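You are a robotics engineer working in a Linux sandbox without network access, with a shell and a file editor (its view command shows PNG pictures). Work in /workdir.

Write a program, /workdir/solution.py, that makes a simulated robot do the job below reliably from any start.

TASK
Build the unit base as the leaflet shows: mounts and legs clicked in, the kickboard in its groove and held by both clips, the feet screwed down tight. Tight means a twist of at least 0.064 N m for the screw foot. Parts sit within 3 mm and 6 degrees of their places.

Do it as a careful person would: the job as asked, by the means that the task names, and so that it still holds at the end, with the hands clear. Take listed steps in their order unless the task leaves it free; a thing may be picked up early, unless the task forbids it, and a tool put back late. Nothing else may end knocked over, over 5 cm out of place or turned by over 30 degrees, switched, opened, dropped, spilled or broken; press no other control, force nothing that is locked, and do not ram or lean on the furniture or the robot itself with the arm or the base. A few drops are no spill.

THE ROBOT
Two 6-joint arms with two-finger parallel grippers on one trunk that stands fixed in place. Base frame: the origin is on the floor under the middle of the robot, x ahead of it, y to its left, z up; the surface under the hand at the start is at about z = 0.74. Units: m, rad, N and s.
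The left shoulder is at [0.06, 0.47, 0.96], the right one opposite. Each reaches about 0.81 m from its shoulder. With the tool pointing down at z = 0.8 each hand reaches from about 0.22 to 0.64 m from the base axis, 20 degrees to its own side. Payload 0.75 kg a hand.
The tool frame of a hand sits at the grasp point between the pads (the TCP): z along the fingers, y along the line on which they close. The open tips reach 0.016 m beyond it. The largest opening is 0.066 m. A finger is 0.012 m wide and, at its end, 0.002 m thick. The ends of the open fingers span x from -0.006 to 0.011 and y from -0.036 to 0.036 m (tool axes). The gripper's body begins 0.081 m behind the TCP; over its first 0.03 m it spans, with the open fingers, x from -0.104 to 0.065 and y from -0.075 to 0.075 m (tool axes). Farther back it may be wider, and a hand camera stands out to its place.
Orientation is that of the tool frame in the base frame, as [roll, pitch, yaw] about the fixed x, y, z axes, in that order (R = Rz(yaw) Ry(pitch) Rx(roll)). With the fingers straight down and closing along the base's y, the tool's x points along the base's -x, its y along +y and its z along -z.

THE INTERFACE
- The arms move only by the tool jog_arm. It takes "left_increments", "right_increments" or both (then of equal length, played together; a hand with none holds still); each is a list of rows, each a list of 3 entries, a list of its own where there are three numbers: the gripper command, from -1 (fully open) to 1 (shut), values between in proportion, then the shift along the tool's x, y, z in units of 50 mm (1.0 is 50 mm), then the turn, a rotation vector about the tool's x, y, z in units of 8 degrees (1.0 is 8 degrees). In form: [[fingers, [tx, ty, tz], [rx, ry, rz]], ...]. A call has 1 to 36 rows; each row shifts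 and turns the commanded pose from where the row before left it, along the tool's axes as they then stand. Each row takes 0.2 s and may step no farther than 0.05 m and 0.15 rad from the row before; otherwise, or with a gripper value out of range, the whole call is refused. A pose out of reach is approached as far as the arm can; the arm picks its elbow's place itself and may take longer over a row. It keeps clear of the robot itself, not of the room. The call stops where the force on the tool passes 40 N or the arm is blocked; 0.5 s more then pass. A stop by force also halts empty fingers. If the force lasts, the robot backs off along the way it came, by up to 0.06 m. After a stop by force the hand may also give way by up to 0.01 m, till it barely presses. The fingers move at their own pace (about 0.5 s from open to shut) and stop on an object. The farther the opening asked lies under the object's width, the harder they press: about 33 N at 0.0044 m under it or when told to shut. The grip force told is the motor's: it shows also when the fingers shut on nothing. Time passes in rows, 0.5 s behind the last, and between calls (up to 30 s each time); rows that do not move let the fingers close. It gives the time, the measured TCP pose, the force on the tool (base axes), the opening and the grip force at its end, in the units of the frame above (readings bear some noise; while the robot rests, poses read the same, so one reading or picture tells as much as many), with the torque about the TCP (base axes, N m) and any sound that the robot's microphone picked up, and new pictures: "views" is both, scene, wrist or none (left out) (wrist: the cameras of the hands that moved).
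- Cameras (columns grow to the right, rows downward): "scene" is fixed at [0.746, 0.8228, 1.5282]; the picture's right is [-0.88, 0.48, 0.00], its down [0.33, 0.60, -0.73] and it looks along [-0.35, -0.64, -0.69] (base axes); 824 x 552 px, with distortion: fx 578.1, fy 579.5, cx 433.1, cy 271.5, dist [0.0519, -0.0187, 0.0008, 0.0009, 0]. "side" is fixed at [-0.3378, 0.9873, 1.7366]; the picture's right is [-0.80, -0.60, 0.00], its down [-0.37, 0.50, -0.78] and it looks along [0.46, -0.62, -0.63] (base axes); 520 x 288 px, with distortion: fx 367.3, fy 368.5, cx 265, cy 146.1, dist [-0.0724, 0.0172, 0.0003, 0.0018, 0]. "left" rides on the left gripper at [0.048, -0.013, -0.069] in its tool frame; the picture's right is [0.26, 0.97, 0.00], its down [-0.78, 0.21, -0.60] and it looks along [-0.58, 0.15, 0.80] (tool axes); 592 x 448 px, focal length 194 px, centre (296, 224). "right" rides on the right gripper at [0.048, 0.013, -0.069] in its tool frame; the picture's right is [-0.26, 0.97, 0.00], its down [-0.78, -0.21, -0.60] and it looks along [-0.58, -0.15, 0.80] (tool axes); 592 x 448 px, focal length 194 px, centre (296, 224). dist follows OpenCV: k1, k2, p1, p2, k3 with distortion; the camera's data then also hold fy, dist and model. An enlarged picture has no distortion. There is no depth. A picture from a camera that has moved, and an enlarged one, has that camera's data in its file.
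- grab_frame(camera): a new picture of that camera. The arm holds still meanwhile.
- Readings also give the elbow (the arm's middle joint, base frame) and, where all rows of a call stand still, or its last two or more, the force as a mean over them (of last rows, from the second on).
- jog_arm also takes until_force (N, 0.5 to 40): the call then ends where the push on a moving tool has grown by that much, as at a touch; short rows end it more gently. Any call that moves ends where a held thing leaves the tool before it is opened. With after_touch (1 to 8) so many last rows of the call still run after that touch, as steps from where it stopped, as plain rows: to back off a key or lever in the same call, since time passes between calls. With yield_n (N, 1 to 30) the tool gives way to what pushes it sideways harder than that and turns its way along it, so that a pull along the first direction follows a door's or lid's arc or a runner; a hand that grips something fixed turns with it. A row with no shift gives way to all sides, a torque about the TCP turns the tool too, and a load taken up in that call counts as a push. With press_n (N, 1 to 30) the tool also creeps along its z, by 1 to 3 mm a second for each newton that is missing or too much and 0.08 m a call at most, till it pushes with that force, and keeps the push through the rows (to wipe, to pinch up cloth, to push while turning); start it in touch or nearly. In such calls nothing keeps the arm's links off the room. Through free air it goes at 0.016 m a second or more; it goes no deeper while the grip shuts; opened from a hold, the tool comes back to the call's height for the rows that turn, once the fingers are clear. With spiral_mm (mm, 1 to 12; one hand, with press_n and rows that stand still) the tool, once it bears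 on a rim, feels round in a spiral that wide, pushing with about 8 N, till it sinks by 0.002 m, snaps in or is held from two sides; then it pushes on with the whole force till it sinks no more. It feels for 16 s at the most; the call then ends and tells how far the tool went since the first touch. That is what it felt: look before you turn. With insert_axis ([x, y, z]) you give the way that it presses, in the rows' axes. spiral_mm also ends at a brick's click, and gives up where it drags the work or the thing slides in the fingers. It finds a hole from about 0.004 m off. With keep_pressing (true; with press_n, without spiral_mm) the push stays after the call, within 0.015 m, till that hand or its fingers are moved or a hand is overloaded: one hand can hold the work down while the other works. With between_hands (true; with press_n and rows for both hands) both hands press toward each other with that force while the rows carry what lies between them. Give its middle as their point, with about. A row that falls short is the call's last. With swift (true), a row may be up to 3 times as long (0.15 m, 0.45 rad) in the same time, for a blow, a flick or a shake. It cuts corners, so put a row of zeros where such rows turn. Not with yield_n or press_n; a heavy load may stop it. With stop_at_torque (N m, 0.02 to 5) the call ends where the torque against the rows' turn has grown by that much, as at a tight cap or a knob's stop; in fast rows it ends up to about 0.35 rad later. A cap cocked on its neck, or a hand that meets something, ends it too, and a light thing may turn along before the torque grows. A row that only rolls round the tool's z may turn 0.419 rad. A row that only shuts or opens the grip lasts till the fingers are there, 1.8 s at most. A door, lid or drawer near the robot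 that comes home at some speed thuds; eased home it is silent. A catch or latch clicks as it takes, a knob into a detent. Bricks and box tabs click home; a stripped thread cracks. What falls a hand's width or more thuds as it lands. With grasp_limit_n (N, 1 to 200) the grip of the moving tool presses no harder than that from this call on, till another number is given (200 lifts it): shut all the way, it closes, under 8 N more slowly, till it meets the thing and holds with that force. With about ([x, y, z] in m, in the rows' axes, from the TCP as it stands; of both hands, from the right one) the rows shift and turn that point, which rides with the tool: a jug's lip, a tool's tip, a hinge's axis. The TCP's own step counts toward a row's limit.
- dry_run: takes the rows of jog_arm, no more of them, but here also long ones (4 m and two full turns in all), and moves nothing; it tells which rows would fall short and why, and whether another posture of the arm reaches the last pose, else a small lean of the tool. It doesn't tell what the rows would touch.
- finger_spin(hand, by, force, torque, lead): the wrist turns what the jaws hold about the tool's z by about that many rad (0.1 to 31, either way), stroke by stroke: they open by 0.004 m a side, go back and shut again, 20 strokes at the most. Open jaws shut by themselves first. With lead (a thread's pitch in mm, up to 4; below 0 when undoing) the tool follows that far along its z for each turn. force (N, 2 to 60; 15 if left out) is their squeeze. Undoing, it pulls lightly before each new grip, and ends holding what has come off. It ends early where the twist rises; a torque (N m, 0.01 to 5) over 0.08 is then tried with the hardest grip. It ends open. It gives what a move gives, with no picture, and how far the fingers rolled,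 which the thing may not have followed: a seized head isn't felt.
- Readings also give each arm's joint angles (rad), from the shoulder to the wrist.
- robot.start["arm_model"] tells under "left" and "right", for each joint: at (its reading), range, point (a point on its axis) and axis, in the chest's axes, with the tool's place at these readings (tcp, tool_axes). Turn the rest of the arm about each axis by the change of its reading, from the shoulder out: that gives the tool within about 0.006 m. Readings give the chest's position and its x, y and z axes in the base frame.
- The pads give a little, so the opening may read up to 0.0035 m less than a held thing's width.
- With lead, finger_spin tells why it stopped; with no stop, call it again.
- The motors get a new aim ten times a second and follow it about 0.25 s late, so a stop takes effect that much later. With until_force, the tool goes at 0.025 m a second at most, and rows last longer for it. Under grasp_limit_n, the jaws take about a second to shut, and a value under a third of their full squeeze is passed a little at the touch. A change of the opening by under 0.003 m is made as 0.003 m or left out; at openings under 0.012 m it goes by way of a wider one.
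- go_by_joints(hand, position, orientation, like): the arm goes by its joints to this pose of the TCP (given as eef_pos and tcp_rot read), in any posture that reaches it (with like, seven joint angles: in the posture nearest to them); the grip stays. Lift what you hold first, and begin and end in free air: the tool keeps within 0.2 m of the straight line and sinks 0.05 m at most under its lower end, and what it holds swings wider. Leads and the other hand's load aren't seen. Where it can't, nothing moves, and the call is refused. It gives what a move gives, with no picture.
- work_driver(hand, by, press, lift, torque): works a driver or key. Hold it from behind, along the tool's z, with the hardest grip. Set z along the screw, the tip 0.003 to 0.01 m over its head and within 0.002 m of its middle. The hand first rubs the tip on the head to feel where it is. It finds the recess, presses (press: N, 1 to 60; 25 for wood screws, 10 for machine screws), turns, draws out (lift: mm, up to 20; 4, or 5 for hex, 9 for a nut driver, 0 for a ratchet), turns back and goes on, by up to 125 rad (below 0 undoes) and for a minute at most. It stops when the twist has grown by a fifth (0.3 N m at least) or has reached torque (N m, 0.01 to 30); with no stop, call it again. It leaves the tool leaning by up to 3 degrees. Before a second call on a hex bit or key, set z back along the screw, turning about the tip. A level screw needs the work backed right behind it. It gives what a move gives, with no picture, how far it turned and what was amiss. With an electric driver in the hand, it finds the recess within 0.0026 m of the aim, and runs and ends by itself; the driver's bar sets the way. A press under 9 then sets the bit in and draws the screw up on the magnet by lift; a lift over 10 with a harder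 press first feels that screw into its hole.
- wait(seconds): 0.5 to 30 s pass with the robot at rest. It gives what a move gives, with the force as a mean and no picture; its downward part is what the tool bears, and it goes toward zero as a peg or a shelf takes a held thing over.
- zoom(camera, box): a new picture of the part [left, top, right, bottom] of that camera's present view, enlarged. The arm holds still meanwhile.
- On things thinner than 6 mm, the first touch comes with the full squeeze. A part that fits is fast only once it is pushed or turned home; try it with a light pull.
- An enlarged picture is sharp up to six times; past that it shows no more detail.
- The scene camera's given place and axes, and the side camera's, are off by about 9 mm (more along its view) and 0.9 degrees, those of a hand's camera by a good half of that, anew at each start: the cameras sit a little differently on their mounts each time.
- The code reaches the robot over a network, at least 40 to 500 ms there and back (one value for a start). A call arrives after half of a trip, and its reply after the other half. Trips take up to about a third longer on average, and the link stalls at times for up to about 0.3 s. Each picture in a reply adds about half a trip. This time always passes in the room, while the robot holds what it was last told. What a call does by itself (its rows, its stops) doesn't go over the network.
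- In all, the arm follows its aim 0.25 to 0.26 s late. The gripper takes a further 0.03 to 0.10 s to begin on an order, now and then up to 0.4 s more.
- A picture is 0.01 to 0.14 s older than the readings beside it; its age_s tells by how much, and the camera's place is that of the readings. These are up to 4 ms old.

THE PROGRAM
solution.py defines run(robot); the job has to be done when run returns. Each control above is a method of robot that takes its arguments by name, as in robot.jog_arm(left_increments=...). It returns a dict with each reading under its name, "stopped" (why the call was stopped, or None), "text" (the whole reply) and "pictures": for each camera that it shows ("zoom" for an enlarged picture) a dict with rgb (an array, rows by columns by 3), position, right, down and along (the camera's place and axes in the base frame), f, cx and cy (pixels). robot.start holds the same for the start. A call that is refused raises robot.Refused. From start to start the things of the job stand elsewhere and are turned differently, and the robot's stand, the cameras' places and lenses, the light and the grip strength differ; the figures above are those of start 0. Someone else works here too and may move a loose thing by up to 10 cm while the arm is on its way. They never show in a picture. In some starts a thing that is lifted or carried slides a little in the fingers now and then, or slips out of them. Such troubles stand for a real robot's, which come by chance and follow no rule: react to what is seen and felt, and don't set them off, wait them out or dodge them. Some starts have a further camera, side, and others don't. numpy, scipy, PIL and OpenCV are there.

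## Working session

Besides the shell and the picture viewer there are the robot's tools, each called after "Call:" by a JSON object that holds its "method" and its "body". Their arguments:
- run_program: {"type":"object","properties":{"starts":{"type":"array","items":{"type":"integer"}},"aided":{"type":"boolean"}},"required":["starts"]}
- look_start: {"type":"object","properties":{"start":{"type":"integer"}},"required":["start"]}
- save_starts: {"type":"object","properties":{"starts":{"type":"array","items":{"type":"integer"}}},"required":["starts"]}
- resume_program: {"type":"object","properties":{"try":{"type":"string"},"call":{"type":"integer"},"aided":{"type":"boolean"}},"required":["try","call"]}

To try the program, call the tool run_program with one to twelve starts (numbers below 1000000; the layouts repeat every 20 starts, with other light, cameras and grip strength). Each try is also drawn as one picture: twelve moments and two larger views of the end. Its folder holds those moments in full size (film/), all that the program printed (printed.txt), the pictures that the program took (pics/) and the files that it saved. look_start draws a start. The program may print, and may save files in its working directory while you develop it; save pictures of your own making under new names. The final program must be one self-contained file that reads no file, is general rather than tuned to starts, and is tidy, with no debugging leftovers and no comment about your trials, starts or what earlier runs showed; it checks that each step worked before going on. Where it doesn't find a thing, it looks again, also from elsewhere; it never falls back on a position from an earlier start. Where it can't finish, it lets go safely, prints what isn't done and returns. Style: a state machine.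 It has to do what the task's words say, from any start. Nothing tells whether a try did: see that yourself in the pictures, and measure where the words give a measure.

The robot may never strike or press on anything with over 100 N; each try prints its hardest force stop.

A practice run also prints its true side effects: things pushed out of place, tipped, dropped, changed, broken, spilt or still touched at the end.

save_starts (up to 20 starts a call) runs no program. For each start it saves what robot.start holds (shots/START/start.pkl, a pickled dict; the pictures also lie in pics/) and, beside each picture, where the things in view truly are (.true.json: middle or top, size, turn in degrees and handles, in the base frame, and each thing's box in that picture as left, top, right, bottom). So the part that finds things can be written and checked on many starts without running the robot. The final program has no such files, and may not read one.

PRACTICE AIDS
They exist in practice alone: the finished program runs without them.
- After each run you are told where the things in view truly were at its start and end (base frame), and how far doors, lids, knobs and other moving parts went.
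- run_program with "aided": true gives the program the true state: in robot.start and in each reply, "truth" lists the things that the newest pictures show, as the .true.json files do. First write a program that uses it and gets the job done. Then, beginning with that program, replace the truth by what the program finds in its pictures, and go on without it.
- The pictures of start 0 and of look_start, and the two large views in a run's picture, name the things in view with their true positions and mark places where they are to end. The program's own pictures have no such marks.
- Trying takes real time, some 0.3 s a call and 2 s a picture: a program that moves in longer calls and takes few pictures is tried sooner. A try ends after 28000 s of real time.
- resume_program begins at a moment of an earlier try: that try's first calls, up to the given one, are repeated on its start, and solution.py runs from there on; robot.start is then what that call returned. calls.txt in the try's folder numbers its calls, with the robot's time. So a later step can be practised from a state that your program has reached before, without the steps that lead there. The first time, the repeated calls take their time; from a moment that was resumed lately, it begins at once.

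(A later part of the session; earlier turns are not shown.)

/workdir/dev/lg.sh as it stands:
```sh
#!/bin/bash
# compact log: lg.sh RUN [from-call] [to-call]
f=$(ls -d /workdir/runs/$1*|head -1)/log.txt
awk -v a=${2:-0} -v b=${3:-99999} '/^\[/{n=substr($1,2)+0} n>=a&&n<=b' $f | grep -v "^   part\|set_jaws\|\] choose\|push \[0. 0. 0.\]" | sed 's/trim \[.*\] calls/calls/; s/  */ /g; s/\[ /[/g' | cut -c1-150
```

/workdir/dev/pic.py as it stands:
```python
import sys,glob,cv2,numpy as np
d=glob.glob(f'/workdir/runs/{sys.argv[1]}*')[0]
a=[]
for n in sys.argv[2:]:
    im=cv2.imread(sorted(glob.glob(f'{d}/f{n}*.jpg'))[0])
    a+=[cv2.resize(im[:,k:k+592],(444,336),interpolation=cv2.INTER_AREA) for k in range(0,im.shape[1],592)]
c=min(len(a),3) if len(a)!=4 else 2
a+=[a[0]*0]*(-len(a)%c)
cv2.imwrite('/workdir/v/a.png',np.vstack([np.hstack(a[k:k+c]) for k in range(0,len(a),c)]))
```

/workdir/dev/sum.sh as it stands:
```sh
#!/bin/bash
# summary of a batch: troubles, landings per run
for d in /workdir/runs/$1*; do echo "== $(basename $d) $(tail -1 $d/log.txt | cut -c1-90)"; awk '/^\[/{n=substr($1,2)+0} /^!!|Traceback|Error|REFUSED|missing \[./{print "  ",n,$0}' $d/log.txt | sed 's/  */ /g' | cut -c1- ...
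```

Call:
{"method": "run_program", "body": {"starts": [123,124,125,128,136,137]}}

```text
start 123: the program ran to its end; ended at 2779 s after 1536 calls; force stops 0; side effects: none; picture: runs/033_start123/film.png
truly, at the start (base frame, m): unit floor middle [0.379, 0.066, 0.749], turned -87.0 degrees; kickboard middle [0.412, 0.281, 0.789], turned 179.0 degrees; kickboard clip middle [0.237, 0.476, 0.748], turned 113.0 degrees; kickboard clip middle [0.265, 0.35, 0.748], turned -164.0 degrees; leg mount middle [0.396, 0.468, 0.764], turned -87.0 degrees; unit leg middle [0.267, -0.157, 0.758], turned 106.0 degrees; screw foot middle [0.578, -0.446, 0.758], turned 36.0 degrees; leg mount middle [0.401, 0.382, 0.764], turned -87.0 degrees; unit leg middle [0.35, -0.149, 0.758], turned 58.0 degrees; screw foot middle [0.626, -0.309, 0.758], turned -169.0 degrees; leg mount middle [0.631, 0.399, 0.757], turned 158.0 degrees; unit leg middle [0.42, -0.16, 0.758], turned -33.0 degrees; screw foot middle [0.278, -0.27, 0.758], turned -171.0 degrees; leg mount middle [0.487, 0.387, 0.764], turned -87.0 degrees; unit leg middle [0.582, -0.123, 0.758], turned -45.0 degrees; screw foot middle [0.671, -0.166, 0.758], turned 105.0 degrees
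truly, at the end (base frame, m): unit floor middle [0.332, 0.028, 0.749], turned -88.0 degrees; kickboard middle [0.224, 0.026, 0.797], turned -88.0 degrees; kickboard clip middle [0.261, -0.075, 0.822], turned -91.0 degrees; kickboard clip middle [0.253, 0.125, 0.822], turned -93.0 degrees; leg mount middle [0.268, -0.075, 0.765], turned -156.0 degrees; unit leg middle [0.26, 0.125, 0.805], turned -120.0 degrees; screw foot middle [0.268, -0.075, 0.845], turned 103.0 degrees; leg mount middle [0.26, 0.125, 0.765], turned -134.0 degrees; unit leg middle [0.418, 0.131, 0.805], turned -91.0 degrees; screw foot middle [0.26, 0.125, 0.845], turned -128.0 degrees; leg mount middle [0.426, -0.069, 0.765], turned 151.0 degrees; unit leg middle [0.268, -0.075, 0.805], turned 139.0 degrees; screw foot middle [0.426, -0.069, 0.845], turned -147.0 degrees; leg mount middle [0.418, 0.131, 0.765], turned -111.0 degrees; unit leg middle [0.426, -0.069, 0.805], turned -32.0 degrees; screw foot middle [0.418, 0.131, 0.845], turned 126.0 degrees
done 15/15 troubles 0 calls 1536 t 2779 real 2930 cpu 139

start 124: the program ran to its end; ended at 2779 s after 1716 calls; force stops 0; side effects: none; picture: runs/033_start124/film.png
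truly, at the start (base frame, m): unit floor middle [0.385, -0.044, 0.749], turned -92.0 degrees; kickboard middle [0.385, 0.16, 0.789], turned 174.0 degrees; kickboard clip middle [0.264, 0.437, 0.748], turned -19.0 degrees; kickboard clip middle [0.276, 0.273, 0.748], turned 44.0 degrees; leg mount middle [0.395, 0.384, 0.764], turned -97.0 degrees; unit leg middle [0.285, -0.305, 0.758], turned 174.0 degrees; screw foot middle [0.447, -0.563, 0.758], turned 34.0 degrees; leg mount middle [0.384, 0.298, 0.764], turned -97.0 degrees; unit leg middle [0.317, -0.236, 0.758], turned -176.0 degrees; screw foot middle [0.61, -0.351, 0.758], turned 25.0 degrees; leg mount middle [0.71, 0.283, 0.757], turned -101.0 degrees; unit leg middle [0.426, -0.258, 0.758], turned -35.0 degrees; screw foot middle [0.268, -0.426, 0.758], turned 28.0 degrees; leg mount middle [0.469, 0.287, 0.764], turned -97.0 degrees; unit leg middle [0.561, -0.271, 0.758], turned 174.0 degrees; screw foot middle [0.697, -0.344, 0.758], turned 35.0 degrees
truly, at the end (base frame, m): unit floor middle [0.326, -0.031, 0.749], turned -90.0 degrees; kickboard middle [0.219, -0.029, 0.797], turned -90.0 degrees; kickboard clip middle [0.251, 0.07, 0.822], turned -93.0 degrees; kickboard clip middle [0.25, -0.13, 0.822], turned -94.0 degrees; leg mount middle [0.416, -0.132, 0.765], turned 137.0 degrees; unit leg middle [0.416, -0.132, 0.805], turned 97.0 degrees; screw foot middle [0.416, -0.132, 0.845], turned 87.0 degrees; leg mount middle [0.417, 0.068, 0.765], turned -102.0 degrees; unit leg middle [0.258, -0.131, 0.805], turned 107.0 degrees; screw foot middle [0.258, -0.131, 0.845], turned 134.0 degrees; leg mount middle [0.258, -0.131, 0.765], turned -154.0 degrees; unit leg middle [0.259, 0.069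, 0.805], turned 117.0 degrees; screw foot middle [0.259, 0.069, 0.845], turned -148.0 degrees; leg mount middle [0.259, 0.069, 0.765], turned -101.0 degrees; unit leg middle [0.417, 0.068, 0.805], turned 6.0 degrees; screw foot middle [0.417, 0.068, 0.845], turned 19.0 degrees
done 15/15 troubles 0 calls 1716 t 2779 real 2932 cpu 148

start 125: the program ran to its end; ended at 2936 s after 1622 calls; force stops 0; side effects: none; picture: runs/033_start125/film.png
truly, at the start (base frame, m): unit floor middle [0.458, 0.101, 0.749], turned -90.0 degrees; kickboard middle [0.496, 0.313, 0.789], turned -177.0 degrees; kickboard clip middle [0.394, 0.608, 0.748], turned 109.0 degrees; kickboard clip middle [0.336, 0.401, 0.748], turned 127.0 degrees; leg mount middle [0.457, 0.503, 0.764], turned -90.0 degrees; unit leg middle [0.277, -0.193, 0.758], turned 108.0 degrees; screw foot middle [0.296, -0.322, 0.758], turned 174.0 degrees; leg mount middle [0.457, 0.417, 0.764], turned -90.0 degrees; unit leg middle [0.354, -0.159, 0.758], turned -103.0 degrees; screw foot middle [0.568, -0.385, 0.758], turned 96.0 degrees; leg mount middle [0.65, 0.535, 0.757], turned 131.0 degrees; unit leg middle [0.466, -0.139, 0.758], turned -3.0 degrees; screw foot middle [0.6, -0.194, 0.758], turned -73.0 degrees; leg mount middle [0.543, 0.417, 0.764], turned -90.0 degrees; unit leg middle [0.607, -0.099, 0.758], turned 60.0 degrees; screw foot middle [0.451, -0.424, 0.758], turned 130.0 degrees
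truly, at the end (base frame, m): unit floor middle [0.358, 0.017, 0.749], turned -91.0 degrees; kickboard middle [0.251, 0.02, 0.797], turned -91.0 degrees; kickboard clip middle [0.286, 0.119, 0.822], turned -93.0 degrees; kickboard clip middle [0.281, -0.081, 0.822], turned -93.0 degrees; leg mount middle [0.45, 0.115, 0.765], turned -124.0 degrees; unit leg middle [0.45, 0.115, 0.805], turned 49.0 degrees; screw foot middle [0.45, 0.115, 0.845], turned -162.0 degrees; leg mount middle [0.446, -0.085, 0.765], turned -38.0 degrees; unit leg middle [0.446, -0.085, 0.805], turned -16.0 degrees; screw foot middle [0.446, -0.085, 0.845], turned 136.0 degrees; leg mount middle [0.288, -0.082, 0.765], turned 62.0 degrees; unit leg middle [0.292, 0.118, 0.805], turned -131.0 degrees; screw foot middle [0.292, 0.118, 0.845], turned -36.0 degrees; leg mount middle [0.292, 0.118, 0.765], turned -135.0 degrees; unit leg middle [0.288, -0.082, 0.805], turned 17.0 degrees; screw foot middle [0.288, -0.082, 0.845], turned 179.0 degrees
done 15/15 troubles 0 calls 1622 t 2936 real 2969 cpu 142

start 128: the program ran to its end; ended at 2439 s after 1242 calls; force stops 0; side effects: none; picture: runs/033_start128/film.png
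truly, at the start (base frame, m): unit floor middle [0.361, 0.108, 0.749], turned -92.0 degrees; kickboard middle [0.383, 0.327, 0.789], turned -179.0 degrees; kickboard clip middle [0.243, 0.519, 0.748], turned 71.0 degrees; kickboard clip middle [0.237, 0.389, 0.748], turned 112.0 degrees; leg mount middle [0.407, 0.503, 0.764], turned -90.0 degrees; unit leg middle [0.289, -0.085, 0.758], turned 176.0 degrees; screw foot middle [0.449, -0.402, 0.758], turned 124.0 degrees; leg mount middle [0.407, 0.417, 0.764], turned -90.0 degrees; unit leg middle [0.284, -0.162, 0.758], turned -6.0 degrees; screw foot middle [0.263, -0.241, 0.758], turned -105.0 degrees; leg mount middle [0.658, 0.573, 0.757], turned 167.0 degrees; unit leg middle [0.388, -0.122, 0.758], turned -68.0 degrees; screw foot middle [0.607, -0.213, 0.758], turned -179.0 degrees; leg mount middle [0.604, 0.444, 0.757], turned -129.0 degrees; unit leg middle [0.598, -0.125, 0.758], turned 179.0 degrees; screw foot middle [0.272, -0.336, 0.758], turned -134.0 degrees
truly, at the end (base frame, m): unit floor middle [0.329, 0.139, 0.749], turned -91.0 degrees; kickboard middle [0.222, 0.142, 0.797], turned -91.0 degrees; kickboard clip middle [0.253, 0.04, 0.822], turned -92.0 degrees; kickboard clip middle [0.237, 0.389, 0.748], turned 112.0 degrees; leg mount middle [0.259, 0.04, 0.765], turned -162.0 degrees; unit leg middle [0.259, 0.04, 0.805], turned 38.0 degrees; screw foot middle [0.449, -0.402, 0.758], turned 124.0 degrees; leg mount middle [0.264, 0.24, 0.765], turned -120.0 degrees; unit leg middle [0.264, 0.24, 0.805], turned -26.0 degrees; screw foot middle [0.263, -0.241, 0.758], turned -105.0 degrees; leg mount middle [0.417, 0.037, 0.765], turned 120.0 degrees; unit leg middle [0.422,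 0.237, 0.805], turned 99.0 degrees; screw foot middle [0.607, -0.213, 0.758], turned -179.0 degrees; leg mount middle [0.422, 0.237, 0.765], turned 172.0 degrees; unit leg middle [0.417, 0.037, 0.805], turned -68.0 degrees; screw foot middle [0.272, -0.336, 0.758], turned -134.0 degrees
done 10/15 troubles 8 calls 1242 t 2439 real 2275 cpu 183

start 136: the program ran to its end; ended at 2805 s after 1565 calls; force stops 0; side effects: none; picture: runs/033_start136/film.png
truly, at the start (base frame, m): unit floor middle [0.433, 0.024, 0.749], turned -90.0 degrees; kickboard middle [0.477, 0.23, 0.789], turned -179.0 degrees; kickboard clip middle [0.372, 0.455, 0.748], turned -93.0 degrees; kickboard clip middle [0.371, 0.35, 0.748], turned -167.0 degrees; leg mount middle [0.454, 0.41, 0.764], turned -89.0 degrees; unit leg middle [0.335, -0.322, 0.758], turned 64.0 degrees; screw foot middle [0.647, -0.139, 0.758], turned -94.0 degrees; leg mount middle [0.456, 0.324, 0.764], turned -89.0 degrees; unit leg middle [0.361, -0.208, 0.782], turned -86.0 degrees; screw foot middle [0.267, -0.413, 0.758], turned -96.0 degrees; leg mount middle [0.516, 0.519, 0.757], turned 86.0 degrees; unit leg middle [0.419, -0.236, 0.782], turned -62.0 degrees; screw foot middle [0.696, -0.231, 0.758], turned -106.0 degrees; leg mount middle [0.729, 0.334, 0.757], turned -160.0 degrees; unit leg middle [0.526, -0.187, 0.758], turned 31.0 degrees; screw foot middle [0.615, -0.311, 0.758], turned -171.0 degrees
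truly, at the end (base frame, m): unit floor middle [0.376, 0.001, 0.749], turned -90.0 degrees; kickboard middle [0.269, 0.003, 0.797], turned -91.0 degrees; kickboard clip middle [0.3, -0.098, 0.822], turned -91.0 degrees; kickboard clip middle [0.302, 0.102, 0.822], turned -91.0 degrees; leg mount middle [0.467, 0.101, 0.765], turned -130.0 degrees; unit leg middle [0.467, 0.101, 0.805], turned 61.0 degrees; screw foot middle [0.309, 0.102, 0.845], turned -74.0 degrees; leg mount middle [0.309, 0.102, 0.765], turned -118.0 degrees; unit leg middle [0.466, -0.099, 0.805], turned -83.0 degrees; screw foot middle [0.308, -0.098, 0.845], turned 171.0 degrees; leg mount middle [0.308, -0.098, 0.765], turned 38.0 degrees; unit leg middle [0.308, -0.098, 0.805], turned -34.0 degrees; screw foot middle [0.467, 0.101, 0.845], turned -87.0 degrees; leg mount middle [0.466, -0.099, 0.765], turned -172.0 degrees; unit leg middle [0.309, 0.102, 0.805], turned -170.0 degrees; screw foot middle [0.466, -0.099, 0.845], turned -166.0 degrees
done 15/15 troubles 2 calls 1565 t 2805 real 2883 cpu 162

start 137: the program ran to its end; ended at 1386 s after 718 calls; force stops 0; side effects: none; picture: runs/033_start137/film.png
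truly, at the start (base frame, m): unit floor middle [0.413, 0.066, 0.749], turned -93.0 degrees; kickboard middle [0.469, 0.274, 0.789], turned 175.0 degrees; kickboard clip middle [0.382, 0.481, 0.748], turned -88.0 degrees; kickboard clip middle [0.347, 0.357, 0.748], turned -30.0 degrees; leg mount middle [0.568, 0.573, 0.757], turned 55.0 degrees; unit leg middle [0.318, -0.206, 0.758], turned 127.0 degrees; screw foot middle [0.466, -0.427, 0.758], turned 46.0 degrees; leg mount middle [0.457, 0.367, 0.764], turned -90.0 degrees; unit leg middle [0.412, -0.153, 0.758], turned 131.0 degrees; screw foot middle [0.32, -0.351, 0.758], turned 127.0 degrees; leg mount middle [0.543, 0.453, 0.764], turned -90.0 degrees; unit leg middle [0.477, -0.149, 0.758], turned 82.0 degrees; screw foot middle [0.549, -0.42, 0.758], turned 158.0 degrees; leg mount middle [0.643, 0.432, 0.757], turned -157.0 degrees; unit leg middle [0.62, -0.037, 0.758], turned 0.0 degrees; screw foot middle [0.618, -0.148, 0.758], turned 167.0 degrees
truly, at the end (base frame, m): unit floor middle [0.411, 0.069, 0.749], turned -93.0 degrees; kickboard middle [0.469, 0.274, 0.789], turned 175.0 degrees; kickboard clip middle [0.382, 0.481, 0.748], turned -88.0 degrees; kickboard clip middle [0.347, 0.357, 0.748], turned -30.0 degrees; leg mount middle [0.495, -0.036, 0.765], turned -56.0 degrees; unit leg middle [0.507, 0.163, 0.805], turned -163.0 degrees; screw foot middle [0.466, -0.427, 0.758], turned 46.0 degrees; leg mount middle [0.349, 0.172, 0.765], turned -118.0 degrees; unit leg middle [0.337, -0.027, 0.805], turned 39.0 degrees; screw foot middle [0.32, -0.351, 0.758], turned 127.0 degrees; leg mount middle [0.507, 0.163, 0.765], turned -117.0 degrees; unit leg middle [0.349, 0.172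, 0.805], turned -176.0 degrees; screw foot middle [0.549, -0.42, 0.758], turned 158.0 degrees; leg mount middle [0.337, -0.027, 0.765], turned 141.0 degrees; unit leg middle [0.62, -0.037, 0.758], turned 0.0 degrees; screw foot middle [0.618, -0.148, 0.758], turned 167.0 degrees
done 7/15 troubles 8 calls 718 t 1385 real 1284 cpu 118
```

```bash
cd /workdir; dev/sum.sh 033; grep -h "stroke" runs/033_start123/log.txt | cut -c1-200 | head -20
```

```text
== 033_start123 done 15/15 troubles 0 calls 1536 t 2779 real 2930 cpu 139
 98 missing []
== 033_start124 done 15/15 troubles 0 calls 1716 t 2779 real 2932 cpu 148
 98 missing []
== 033_start125 done 15/15 troubles 0 calls 1622 t 2936 real 2969 cpu 142
 98 missing []
== 033_start128 done 10/15 troubles 8 calls 1242 t 2439 real 2275 cpu 183
 101 missing []
 514 !! carry: left arm: stopped in row 6 (left hand): the held thing left the tool; the commanded pose is now the measured one
 524 missing []
 964 !! carry: left arm: stopped in row 5 (left hand): the held thing left the tool; the commanded pose is now the measured one
 976 !! check: the kickboard is not in its seat
 989 missing ['kickboard']
 1021 missing ['clip']
 1211 !! choose: no clip is in sight or in reach
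 1221 !! choose: no clip is in sight or in reach
 1228 !! choose: no clip is in sight or in reach
 1235 !! choose: no clip is in sight or in reach
 1242 !! choose: no clip is in sight or in reach
== 033_start136 done 15/15 troubles 2 calls 1565 t 2805 real 2883 cpu 162
 98 missing []
 252 !! examine: the mount is not where it was
 270 missing []
 622 !! carry: right arm: stopped in row 6 (right hand): the held thing left the tool; the commanded pose is now the measured one
 631 missing []
== 033_start137 done 7/15 troubles 8 calls 718 t 1385 real 1284 cpu 118
 98 missing []
 668 !! choose: there is no way to take a leg to its seat
 676 !! choose: there is no way to take a leg to its seat
 683 !! choose: there is no way to take a leg to its seat
 690 !! choose: there is no way to take a leg to its seat
 697 !! choose: there is no way to take a leg to its seat
 704 !! choose: there is no way to take a leg to its seat
 711 !! choose: there is no way to take a leg to its seat
 718 !! choose: there is no way to take a leg to its seat
   stroke 10.0 0.2 [0.04]
   stroke 7.2 0.2 [0.08]
   stroke 3.5 0.21 [0.06 0.08 0.08 0.1  0.11 0.08 0.06 0.09]
   stroke 0.4 0.21 [ 0.08  0.13  0.03  0.13  0.09  0.07  0.07  0.04  0.07  0.04  0.03  0.05  0.08  0.09 -0.    0.09  0.04  0.03  0.07  0.15  0.19  0.15  0.55]
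   stroke 10.4 0.22 [0.06]
   stroke 7.2 0.21 [0.1]
   stroke 4.0 0.2 [0.07 0.07]
   stroke 0.9 0.2 [0.1  0.11 0.1  0.06 0.13 0.09 0.07 0.06 0.06 0.1  0.06 0.08 0.07 0.09 0.08 0.12 0.1  0.06 0.02 0.08 0.08 0.13 0.16 0.35]
   stroke 9.6 0.16 [0.08]
   stroke 7.3 0.18 [0.07]
   stroke 3.7 0.2 [0.11 0.11 0.1  0.1  0.1 ]
   stroke 0.5 0.2 [0.09 0.12 0.1  0.05 0.13 0.16 0.12 0.12 0.14 0.1  0.13 0.1  0.13 0.11 0.1  0.11 0.05 0.12 0.09 0.11 0.09 0.12 0.13 0.36]
   stroke 9.5 0.17 [0.13]
   stroke 7.2 0.2 [0.08]
   stroke 3.7 0.2 [0.09 0.09 0.1  0.1  0.12]
   stroke 0.5 0.19 [0.02 0.15 0.09 0.1  0.11 0.09 0.06 0.1  0.07 0.05 0.09 0.09 0.08 0.13 0.07 0.07 0.12 0.08 0.09 0.17 0.19 0.4 ]
```

```bash
cd /workdir && dev/lg.sh 033_start128 940 1205 | cut -c1-130; grep -A14 "^\[976" runs/033_start128/log.txt | grep part | head; grep -h -B1 "\] choose" runs/033_start1*/log.txt | grep -c stroke;  for r in 123 124 125 136; do grep -h "check_kickboard\|check_clip" runs/033_start$r/log.txt; done
```

```text
[944 t1832 r1697 c139] examine left kickboard at [377. 340. 745.] tilt 0 lean 0/0 w 0.016 -> seat[-0. -112. -5.]
 fit f0952_03_examine_kickboard 317 0.90 d [0. 0.1 0.1] [0. 0. 0.1]
[952 t1847 r1710 c140] pick left kickboard at [377. 340. 745.] tilt 0 lean 0/0 w 0.016 -> seat[-0. -112. -5.]
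 fit f0957_04_pick_kickboard 177 1.00 d [0.7 0.1 -0.7] [0. 0.3 -0.1]
 settle [-0.22 0.7 -0.54] calls 3
[964 t1867 r1727 c140] carry left kickboard at [377. 340. 744.] tilt 0 lean 0/0 w 0.016 -> seat[-0. -112. -5.]
 * 965 [] stopped in row 5 (left hand): the held thing left the tool; the commanded pose is now the measured one
!! carry: left arm: stopped in row 5 (left hand): the held thing left the tool; the commanded pose is now the measured one
[965 t1869 r1729 c140] recover 
[970 t1877 r1735 c140] find_floor 
 fit f0973_05_find_floor_floor 64 1.00 d [0.8 2.7 -3.6] [0.7 0.9 0. ]
 fit f0973_06_find_floor_floor 75 0.35 d [-0. -11.4 39.3] [13.4 -0.6 0.3]
 fit f0976_07_find_floor_floor 191 1.00 d [0.1 0.3 -0.8] [0.2 0.1 0.1]
 floor [356.1 119.7 758. ] -91.2
[976 t1890 r1747 c141] check 
 fit f0982_08_check_floor 640 1.00 d [0. -0.2 -0.6] [0. 0. -0.1]
 fit f0982_09_check_kickboard 59 0.24 d [-3. -1.8 1.7] [2.5 -1. -0.3]
 fit f0982_10_check_kickboard 107 0.50 d [0.5 2.7 -3.8] [-1.3 -0.1 -0.2]
 fit f0982_11_check_kickboard 208 0.68 d [-0.8 -1.4 2.1] [2.8 -0.9 -0.4]
 fit f0982_12_check_kickboard 94 0.32 d [1.4 1. 0.5] [-0.6 0.5 -0.1]
!! check: the kickboard is not in its seat
[982 t1898 r1755 c142] recover 
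[986 t1908 r1762 c142] find_floor 
 fit f0989_13_find_floor_floor 221 1.00 d [0.7 0.7 -0.6] [0.2 -0. -0.1]
 floor [356.6 118.9 758. ] -91.4
[989 t1915 r1768 c142] survey 
 missing ['kickboard']
[1021 t1991 r1835 c149] survey 
 missing ['clip']
[1083 t2121 r1966 c175] examine left kickboard at [366. 335. 745.] tilt 0 lean 0/0 w 0.016 -> seat[0. -112. -5.]
 fit f1089_14_examine_kickboard 449 0.96 d [-0.2 0.5 0.3] [0.2 -0.1 -0.1]
[1089 t2154 r1991 c176] pick left kickboard at [366. 334. 745.] tilt 0 lean 0/0 w 0.016 -> seat[0. -112. -5.]
 fit f1094_15_pick_kickboard 108 0.98 d [-0.4 -0. -0.1] [0. -0.1 0.2]
 settle [-0.11 0.38 -0.41] calls 2
[1100 t2174 r2011 c176] carry left kickboard at [366. 334. 745.] tilt 0 lean 0/0 w 0.016 -> seat[0. -112. -5.]
 fit f1105_16_carry_kickboard 109 0.99 d [0. 0.5 -0.6] [-0. -0.4 0.3]
 fit f1106_17_carry_floor 0 0.00 d [0. 0. 0.] [0. 0. 0.]
[1106 t2184 r2025 c177] slot_in 
 settle [-0.49 0.64 -1.19] calls 4
 height 2.5 xy [0.2 4. ] F [-0.8 2.5 7.5]
 height 0.1 xy [4.1 -0.1] F [-4. 6.5 0.6]
 reach [0.29 -2.45 0.59] calls 4
[1123 t2211 r2061 c177] press 
 push [-0. -0. -8.] p [243.12 122.28 820.35] F [1.8 -5.9 9.5] calls 1
 push [-0. -0. -10.] p [243.26 122.25 820.32] F [1.5 -3.6 12.7] calls 1
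[1125 t2214 r2065 c177] release 
[1129 t2219 r2070 c177] check 
 fit f1138_18_check_floor 136 0.97 d [-0.7 -0.6 -0.4] [-0. 0. 0.2]
 fit f1138_19_check_kickboard 250 0.93 d [-0.9 0.1 -0.5] [0.2 0. -0.2]
[1138 t2237 r2086 c178] drag_floor 
 fit f1144_20_drag_floor_leg 97 1.00 d [-0.1 -0.3 -0.1] [-0. 0.1 0.2]
 settle [0.06 -0.18 0.35] calls 2
 reach [0.47 0.16 0.19] calls 1
 reach [-0.05 0.21 0.21] calls 1
 reach [1.21 -1.03 0.24] calls 1
[1156 t2270 r2120 c178] find_floor 
 fit f1160_21_find_floor_floor 111 0.99 d [0.2 1.2 0.9] [0.2 0.1 0.9]
 floor [326. 145.5 758. ] -90.4
[1160 t2276 r2127 c179] examine left clip at [226. 528. 741.] tilt 0 lean 29/30 w 0.041 -> seat[100. -68. 57.]
 fit f1169_22_examine_clip 452 0.99 d [0.1 -0. -0.1] [0.3 0. 0.5]
[1169 t2297 r2144 c180] pick left clip at [226. 528. 741.] tilt 0 lean 30/30 w 0.041 -> seat[100. -68. 56.]
 fit f1175_23_pick_clip 204 1.00 d [0. -0. -0.3] [0.5 -0.1 -0.2]
 settle [-0.5 -1.43 0.45] calls 6
[1185 t2325 r2168 c180] carry left clip at [226. 528. 740.] tilt 0 lean 30/30 w 0.041 -> seat[100. -68. 56.]
 fit f1189_24_carry_clip 201 1.00 d [-0.4 0.3 0.2] [-0.4 0. 0.8]
 fit f1190_25_carry_floor 35 1.00 d [-1.2 0. -0.1] [-0. 0. 0.1]
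 fit f1191_26_carry_leg 125 1.00 d [-0.1 0.6 -0.3] [0. -0.1 -0. ]
[1191 t2336 r2182 c181] insert 
 settle [-0.43 0.09 -0.25] calls 3
 height 23.6 xy [-0.4 -0.3] F [1.3 0.2 1.1]
[1196 t2346 r2193 c181] hook_in 
 height 16.0 xy [-0.3 -0.9] F [0.2 -1.9 3.2]
[1201 t2352 r2203 c181] release 
[1205 t2357 r2208 c181] check 
 fit f1211_27_check_floor 40 1.00 d [-0.1 -0. -0.1] [0. 0. -0.]
 fit f1211_28_check_clip 26 1.00 d [0.3 0.5 -0.1] [0.1 -0.1 0.5]
0
   fit f0792_88_check_kickboard 205 0.87 d [-2.8 -0.  -0.1] [0.3 0.2 0.1]
   fit f0792_89_check_kickboard 230 1.00 d [-4.2 -7.1 -1.2] [ 6.6  0.  -0.2]
   fit f0820_92_check_kickboard 237 0.98 d [-2.7 -0.2 -0.4] [0. 0. 0.]
   fit f0848_95_check_kickboard 227 0.98 d [-1.9 -0.  -0.9] [-0.1  0.1  0. ]
   fit f0920_04_check_clip 30 0.97 d [-0.2  0.5  0.1] [-0.   0.   0.7]
   fit f0974_11_check_clip 27 1.00 d [-0.   0.1 -0.4] [ 0.2 -0.   0.5]
   fit f0878_00_check_kickboard 224 0.98 d [-3.   0.2 -1. ] [-0. -0.  0.]
   fit f0909_03_check_kickboard 207 0.99 d [-1.8 -0.3 -0.2] [0.1 0.1 0.1]
   fit f0940_06_check_kickboard 249 0.95 d [-3.1 -0.1 -0.5] [ 0.1 -0.1 -0.1]
   fit f0969_09_check_kickboard 263 0.97 d [-3.6  0.  -0.8] [ 0.2 -0.1 -0.1]
   fit f0997_12_check_kickboard 240 0.99 d [-2.   0.  -0.7] [ 0.1 -0.  -0.1]
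   fit f1068_21_check_clip 36 1.00 d [-0.2 -0.2 -0.4] [ 0.  -0.1 -0.2]
   fit f1154_32_check_clip 31 1.00 d [ 0.5 -0.1 -0.3] [ 0.1 -0.1  1.1]
   fit f0911_02_check_kickboard 209 0.99 d [ 0.4  0.9 -0.8] [0.  0.1 0.1]
   fit f0979_11_check_clip 91 1.00 d [-0.1  0.2  0.1] [-0.  -0.1 -0.6]
   fit f1041_21_check_clip 29 0.97 d [-0.   0.3 -0.2] [-0.1  0.2 -0.3]
   fit f0825_93_check_kickboard 286 1.00 d [-0.1 -0.1 -0.5] [ 0.1 -0.   0. ]
   fit f0897_02_check_clip 82 1.00 d [-0.6  0.4  0.3] [-0.4  0.1 -0.3]
   fit f0983_13_check_clip 20 1.00 d [ 0.1 -0.2 -0.4] [-0.  -0.1  0.9]
```

```bash
cd /workdir && dev/lg.sh 033_start124 835 1000 | grep -v "release\|check_floor\|\] press\|\] check" | cut -c1-110;  dev/lg.sh 033_start123 765 850 | grep -v "release\|check_floor\|\] press\|\] check" | cut -c1-110
```

```text
[840 t1416 r1354 c118] carry left kickboard at [386. 162. 744.] tilt 0 lean 0/0 w 0.016 -> seat[-0. -112. -5.]
 fit f0845_96_carry_kickboard 61 0.68 d [-0.2 2.8 -6. ] [0.8 -6.7 -3. ]
 fit f0845_97_carry_kickboard 89 0.98 d [-0. 0.6 5.7] [0.1 0.2 -0.2]
 fit f0846_98_carry_floor 54 1.00 d [-0. 0.3 0.1] [0. 0. 0.]
[846 t1426 r1366 c118] slot_in 
 settle [0.2 -0.36 0.5 ] calls 5
 height 1.5 xy [-0.2 4.8] F [-0.2 -3.9 9.4]
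 height -0.0 xy [1.1 1.2] F [-5.2 12.1 -0.9]
 reach [-1.02 -3.04 0.78] calls 4
 push [-0. -0. -8.] p [271.66 -37.46 818.55] F [3. -4. 8.] calls 1
 push [-0. -0. -10.] p [271.66 -37.36 818.55] F [2.3 -5. 11.8] calls 1
 fit f0878_00_check_kickboard 224 0.98 d [-3. 0.2 -1. ] [-0. -0. 0.]
[878 t1471 r1414 c119] regrip 
 fit f0883_01_regrip_kickboard 106 0.95 d [1.6 -0.2 0.2] [0. -0.2 0. ]
 settle [0.33 -0.31 -0.27] calls 5
 reach [0.45 -1.05 2.06] calls 5
 push [-0. -0. -8.] p [270.88 -38.77 820.07] F [-0.3 2.9 7. ] calls 1
 push [-0. -0. -10.] p [271.02 -38.85 819.94] F [-1.3 5.4 8.5] calls 1
 fit f0909_03_check_kickboard 207 0.99 d [-1.8 -0.3 -0.2] [0.1 0.1 0.1]
[909 t1514 r1451 c120] regrip 
 fit f0914_04_regrip_kickboard 133 0.92 d [1. -0.1 0.3] [-0.4 0.3 0.1]
 settle [-0.25 -0.31 -2.6 ] calls 3
 reach [0.16 0.15 -2.51] calls 5
 push [-0. -0. -8.] p [271.27 -38. 820.61] F [4.5 -9.1 5.7] calls 1
 push [-0. -0. -10.] p [271.41 -37.93 820.63] F [0.8 -0.1 6.7] calls 1
 fit f0940_06_check_kickboard 249 0.95 d [-3.1 -0.1 -0.5] [0.1 -0.1 -0.1]
[940 t1553 r1488 c121] regrip 
 fit f0945_07_regrip_kickboard 165 0.99 d [1. -0.5 0.2] [-0.4 0.2 0.1]
 settle [0.29 0.21 0.17] calls 2
 reach [0.08 -1.39 -0.62] calls 5
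 push [-0. -0. -8.] p [271.33 -37.34 819.52] F [3.4 -6.5 7.5] calls 1
 push [-0. -0. -10.] p [271.43 -37.36 819.49] F [3.8 -7.5 12.1] calls 1
 fit f0969_09_check_kickboard 263 0.97 d [-3.6 0. -0.8] [0.2 -0.1 -0.1]
[969 t1589 r1520 c122] regrip 
 fit f0974_10_regrip_kickboard 105 0.94 d [1. -0.3 -0.1] [-0.1 0.1 0.1]
 settle [0.46 0.51 -0.42] calls 2
 reach [-0. -1.89 0.86] calls 5
 push [-0. -0. -8.] p [271.33 -38.47 820.38] F [1.6 -2.9 7. ] calls 1
 push [-0. -0. -10.] p [271.37 -38.33 820.35] F [0. 1. 9.2] calls 1
 fit f0997_12_check_kickboard 240 0.99 d [-2. 0. -0.7] [0.1 -0. -0.1]
[997 t1626 r1553 c124] drag_floor 
 fit f1002_13_drag_floor_leg 105 1.00 d [0. 0.3 -0.5] [0. 0. 0.1]
 settle [0.15 0.37 -0.54] calls 3
 reach [1.4 1.3 0.33] calls 1
 reach [2.21 0.62 0.15] calls 1
 reach [1.35 1.33 0.51] calls 1
 push [-0. -0. -8.] p [265.23 61.32 818.48] F [0.7 -4.3 7.9] calls 1
 push [-0. -0. -10.] p [265.18 61.42 818.56] F [1.7 -3.5 8.7] calls 1
 fit f0792_88_check_kickboard 205 0.87 d [-2.8 -0. -0.1] [0.3 0.2 0.1]
 fit f0792_89_check_kickboard 230 1.00 d [-4.2 -7.1 -1.2] [6.6 0. -0.2]
[792 t1479 r1400 c115] regrip 
 fit f0797_90_regrip_kickboard 112 0.93 d [1.3 -0.2 -0. ] [2.3 -0.1 0. ]
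 settle [0.56 0.28 0.16] calls 2
 reach [0.65 -2.53 2.29] calls 5
 push [-0. -0. -8.] p [264.44 60.88 819.47] F [1.7 -2.4 7.1] calls 1
 push [-0. -0. -10.] p [264.47 60.91 819.49] F [2.6 -3.6 10.4] calls 1
 fit f0820_92_check_kickboard 237 0.98 d [-2.7 -0.2 -0.4] [0. 0. 0.]
[820 t1521 r1437 c116] regrip 
 fit f0825_93_regrip_kickboard 136 0.96 d [0.6 -0.3 0.1] [0.2 -0. 0. ]
 settle [-0.44 -0.74 -0.79] calls 2
 reach [0.36 -0.41 0.92] calls 5
 push [-0. -0. -8.] p [264.4 60.92 821.16] F [2.7 -3.7 10.4] calls 1
 push [-0. -0. -10.] p [264.42 60.94 821.26] F [1.7 -3.3 9.4] calls 1
 fit f0848_95_check_kickboard 227 0.98 d [-1.9 -0. -0.9] [-0.1 0.1 0. ]
[848 t1560 r1471 c117] drag_floor 
 fit f0854_96_drag_floor_leg 101 1.00 d [-0.2 0.2 0. ] [0.1 -0. 0.2]
 settle [-0.18 -0.46 0.07] calls 2
 reach [1.39 0.07 0.01] calls 1
 reach [0.78 0.36 -0.01] calls 1
 reach [1.44 0.92 -0.07] calls 1
 reach [1.32 1.68 -0.03] calls 1
```

```bash
cd /workdir && python3 dev/pic.py 033_start123 0792_88 0792_89 0797_90 && dev/lg.sh 033_start123 750 786 | cut -c1-110 | tail -12
```

```text
 settle [0.99 0.06 0.23] calls 3
 height 4.5 xy [-0.1 3.6] F [-1.8 2.1 6.1]
 height 0.3 xy [1.8 -0.7] F [-4.8 8.5 2.8]
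 reach [0.39 -1.51 0.56] calls 4
[777 t1456 r1379 c114] press 
 push [-0. -0. -8.] p [265.23 61.32 818.48] F [0.7 -4.3 7.9] calls 1
 push [-0. -0. -10.] p [265.18 61.42 818.56] F [1.7 -3.5 8.7] calls 1
[779 t1459 r1383 c114] release 
[783 t1465 r1389 c114] check 
 fit f0792_87_check_floor 292 1.00 d [0.3 0.2 -0.2] [0. -0. 0.1]
 fit f0792_88_check_kickboard 205 0.87 d [-2.8 -0. -0.1] [0.3 0.2 0.1]
 fit f0792_89_check_kickboard 230 1.00 d [-4.2 -7.1 -1.2] [6.6 0. -0.2]
```

View /workdir/v/a.png

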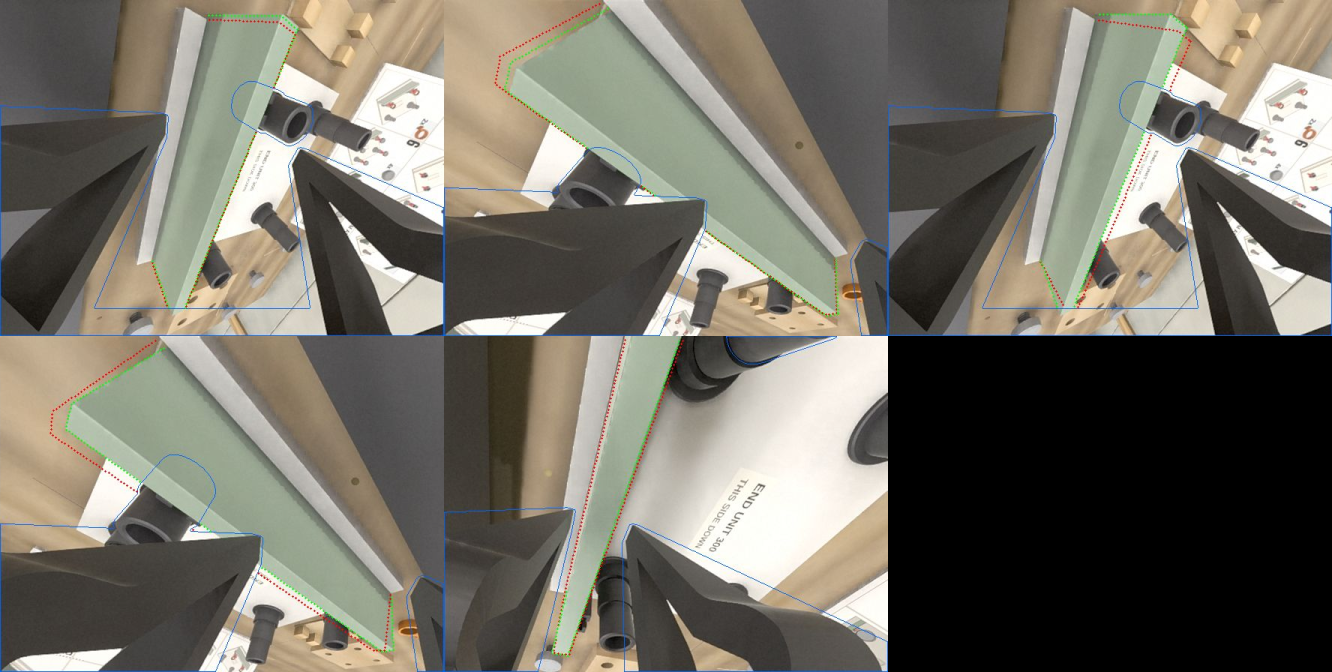

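```bash
cd /workdir && cat > dev/shares.py <<'E'
import sys,glob,re,collections,numpy as np
D=collections.defaultdict(dict)
for f in sum([glob.glob(f'/workdir/runs/{r}*/log.txt') for r in sys.argv[1:]],[]):
    for l in open(f):
        m=re.match(r'\s+fit f(\d+)_\d+_(\w+)_(\w+) (\d+) ([\d.]+)',l)
        if m:
            k=(f[14:26],m[1]);d=D[m[2],m[3]];d[k]=max(d.get(k,(0,0)),(float(m[5]),int(m[4])))
for key in sorted(D):
    if key[1]=='floor': continue
    v=sorted((s,n,k[0][-3:]+':'+k[1]) for k,(s,n) in D[key].items())
    print(*key,len(v),'median %.2f'%v[len(v)//2][0],'min n',min(x[1] for x in v),' '.join('%.2f/%d@%s'%x for x in v[:3]))
E
python3 dev/shares.py 033; grep -h stroke runs/033*/log.txt | awk '{n=NF; gsub(/[\[\]]/,"",$n); gsub(/[\[\]]/,"",$(n-1)); if($2<1.5) print $2,$3,NF-3,$(n-3),$(n-2),$(n-1),$n}' | tr '\n' ';'
```

```text
carry clip 12 median 0.99 min n 154 0.86/174@136:0923 0.97/154@125:0960 0.98/190@136:0958
carry foot 18 median 0.92 min n 129 0.82/129@124:1179 0.86/143@124:1318 0.86/146@124:1458
carry kickboard 5 median 0.99 min n 88 0.92/88@123:0761 0.98/89@124:0845 0.99/109@128:1105
carry leg 84 median 0.98 min n 99 0.80/160@123:1278 0.84/172@125:1340 0.85/128@124:0761
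carry mount 48 median 0.99 min n 106 0.91/150@124:0344 0.94/144@125:0186 0.94/147@124:0473
check clip 9 median 1.00 min n 20 0.97/29@125:1041 0.97/30@123:0920 1.00/20@136:0983
check foot 16 median 0.86 min n 120 0.68/139@123:1440 0.78/158@136:1306 0.80/152@123:1159
check kickboard 12 median 0.98 min n 207 0.68/208@128:0982 0.93/250@128:1138 0.95/249@124:0940
check leg 23 median 1.00 min n 90 0.95/90@125:0617 0.97/97@124:0697 0.98/104@123:0440
check mount 24 median 0.96 min n 157 0.91/157@136:0331 0.93/168@124:0403 0.95/173@125:0300
drag_floor leg 5 median 1.00 min n 92 1.00/92@125:0917 1.00/97@128:1144 1.00/97@136:0831
drag_floor mount 2 median 0.99 min n 192 0.99/192@125:0232 0.99/193@125:0209
examine clip 11 median 0.99 min n 350 0.90/350@124:1118 0.97/382@136:0942 0.98/398@124:1028
examine foot 17 median 0.81 min n 276 0.76/287@136:1412 0.77/281@125:1051 0.77/293@125:1322
examine kickboard 6 median 0.92 min n 317 0.90/317@128:0952 0.90/336@124:0827 0.91/334@125:0864
examine leg 59 median 0.91 min n 234 0.67/341@124:0744 0.74/309@136:0691 0.76/377@128:0736
examine mount 26 median 0.94 min n 31 0.08/31@136:0262 0.89/337@124:0363 0.91/371@125:0310
pick clip 11 median 1.00 min n 143 0.92/192@124:1123 0.99/143@124:1084 0.99/160@136:0947
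pick foot 17 median 0.85 min n 160 0.77/161@136:1418 0.77/165@123:1406 0.78/163@124:1586
pick kickboard 6 median 0.98 min n 108 0.90/151@123:0750 0.94/136@125:0870 0.95/171@124:0832
pick leg 59 median 0.96 min n 145 0.88/168@128:0742 0.90/163@124:0785 0.91/167@125:0548
pick mount 25 median 0.99 min n 182 0.91/182@136:0347 0.95/194@125:0375 0.97/198@124:0279
regrip kickboard 6 median 0.95 min n 105 0.92/133@124:0914 0.93/112@123:0797 0.94/105@124:0974
tighten foot 80 median 0.84 min n 110 0.70/143@124:1498 0.76/154@124:1511 0.79/143@124:1251
0.4 0.21 24 0.15 0.19 0.15 0.55;0.9 0.2 24 0.08 0.13 0.16 0.35;0.5 0.2 24 0.09 0.12 0.13 0.36;0.5 0.19 23 0.17 0.19 0.4 ;0.2 0.21 23 0.2 0.22 0.19 0.46;0.0 0.19 23 0.16 0.18 0.3 ;0.1 0.22 23 0.09 0.13 0.19 0.42;0.2 0.18 24 0.15 0.19 0.5 ;0.3 0.22 23 0.1 0.2 0.22 0.45;-0.1 0.22 22 0.12 0.17 0.19 0.38;0.2 0.17 22 0.11 0.16 0.18 0.22;0.0 0.17 23 0.15 0.18 0.2 ;0.6 0.21 25 0.11 0.2 0.21 0.24;0.5 0.15 25 0.12 0.2 0.3 ;0.0 0.19 24 0.1 0.2 0.22 0.34;-0.9 0.21 22 0.13 0.17 0.22 0.47;
```

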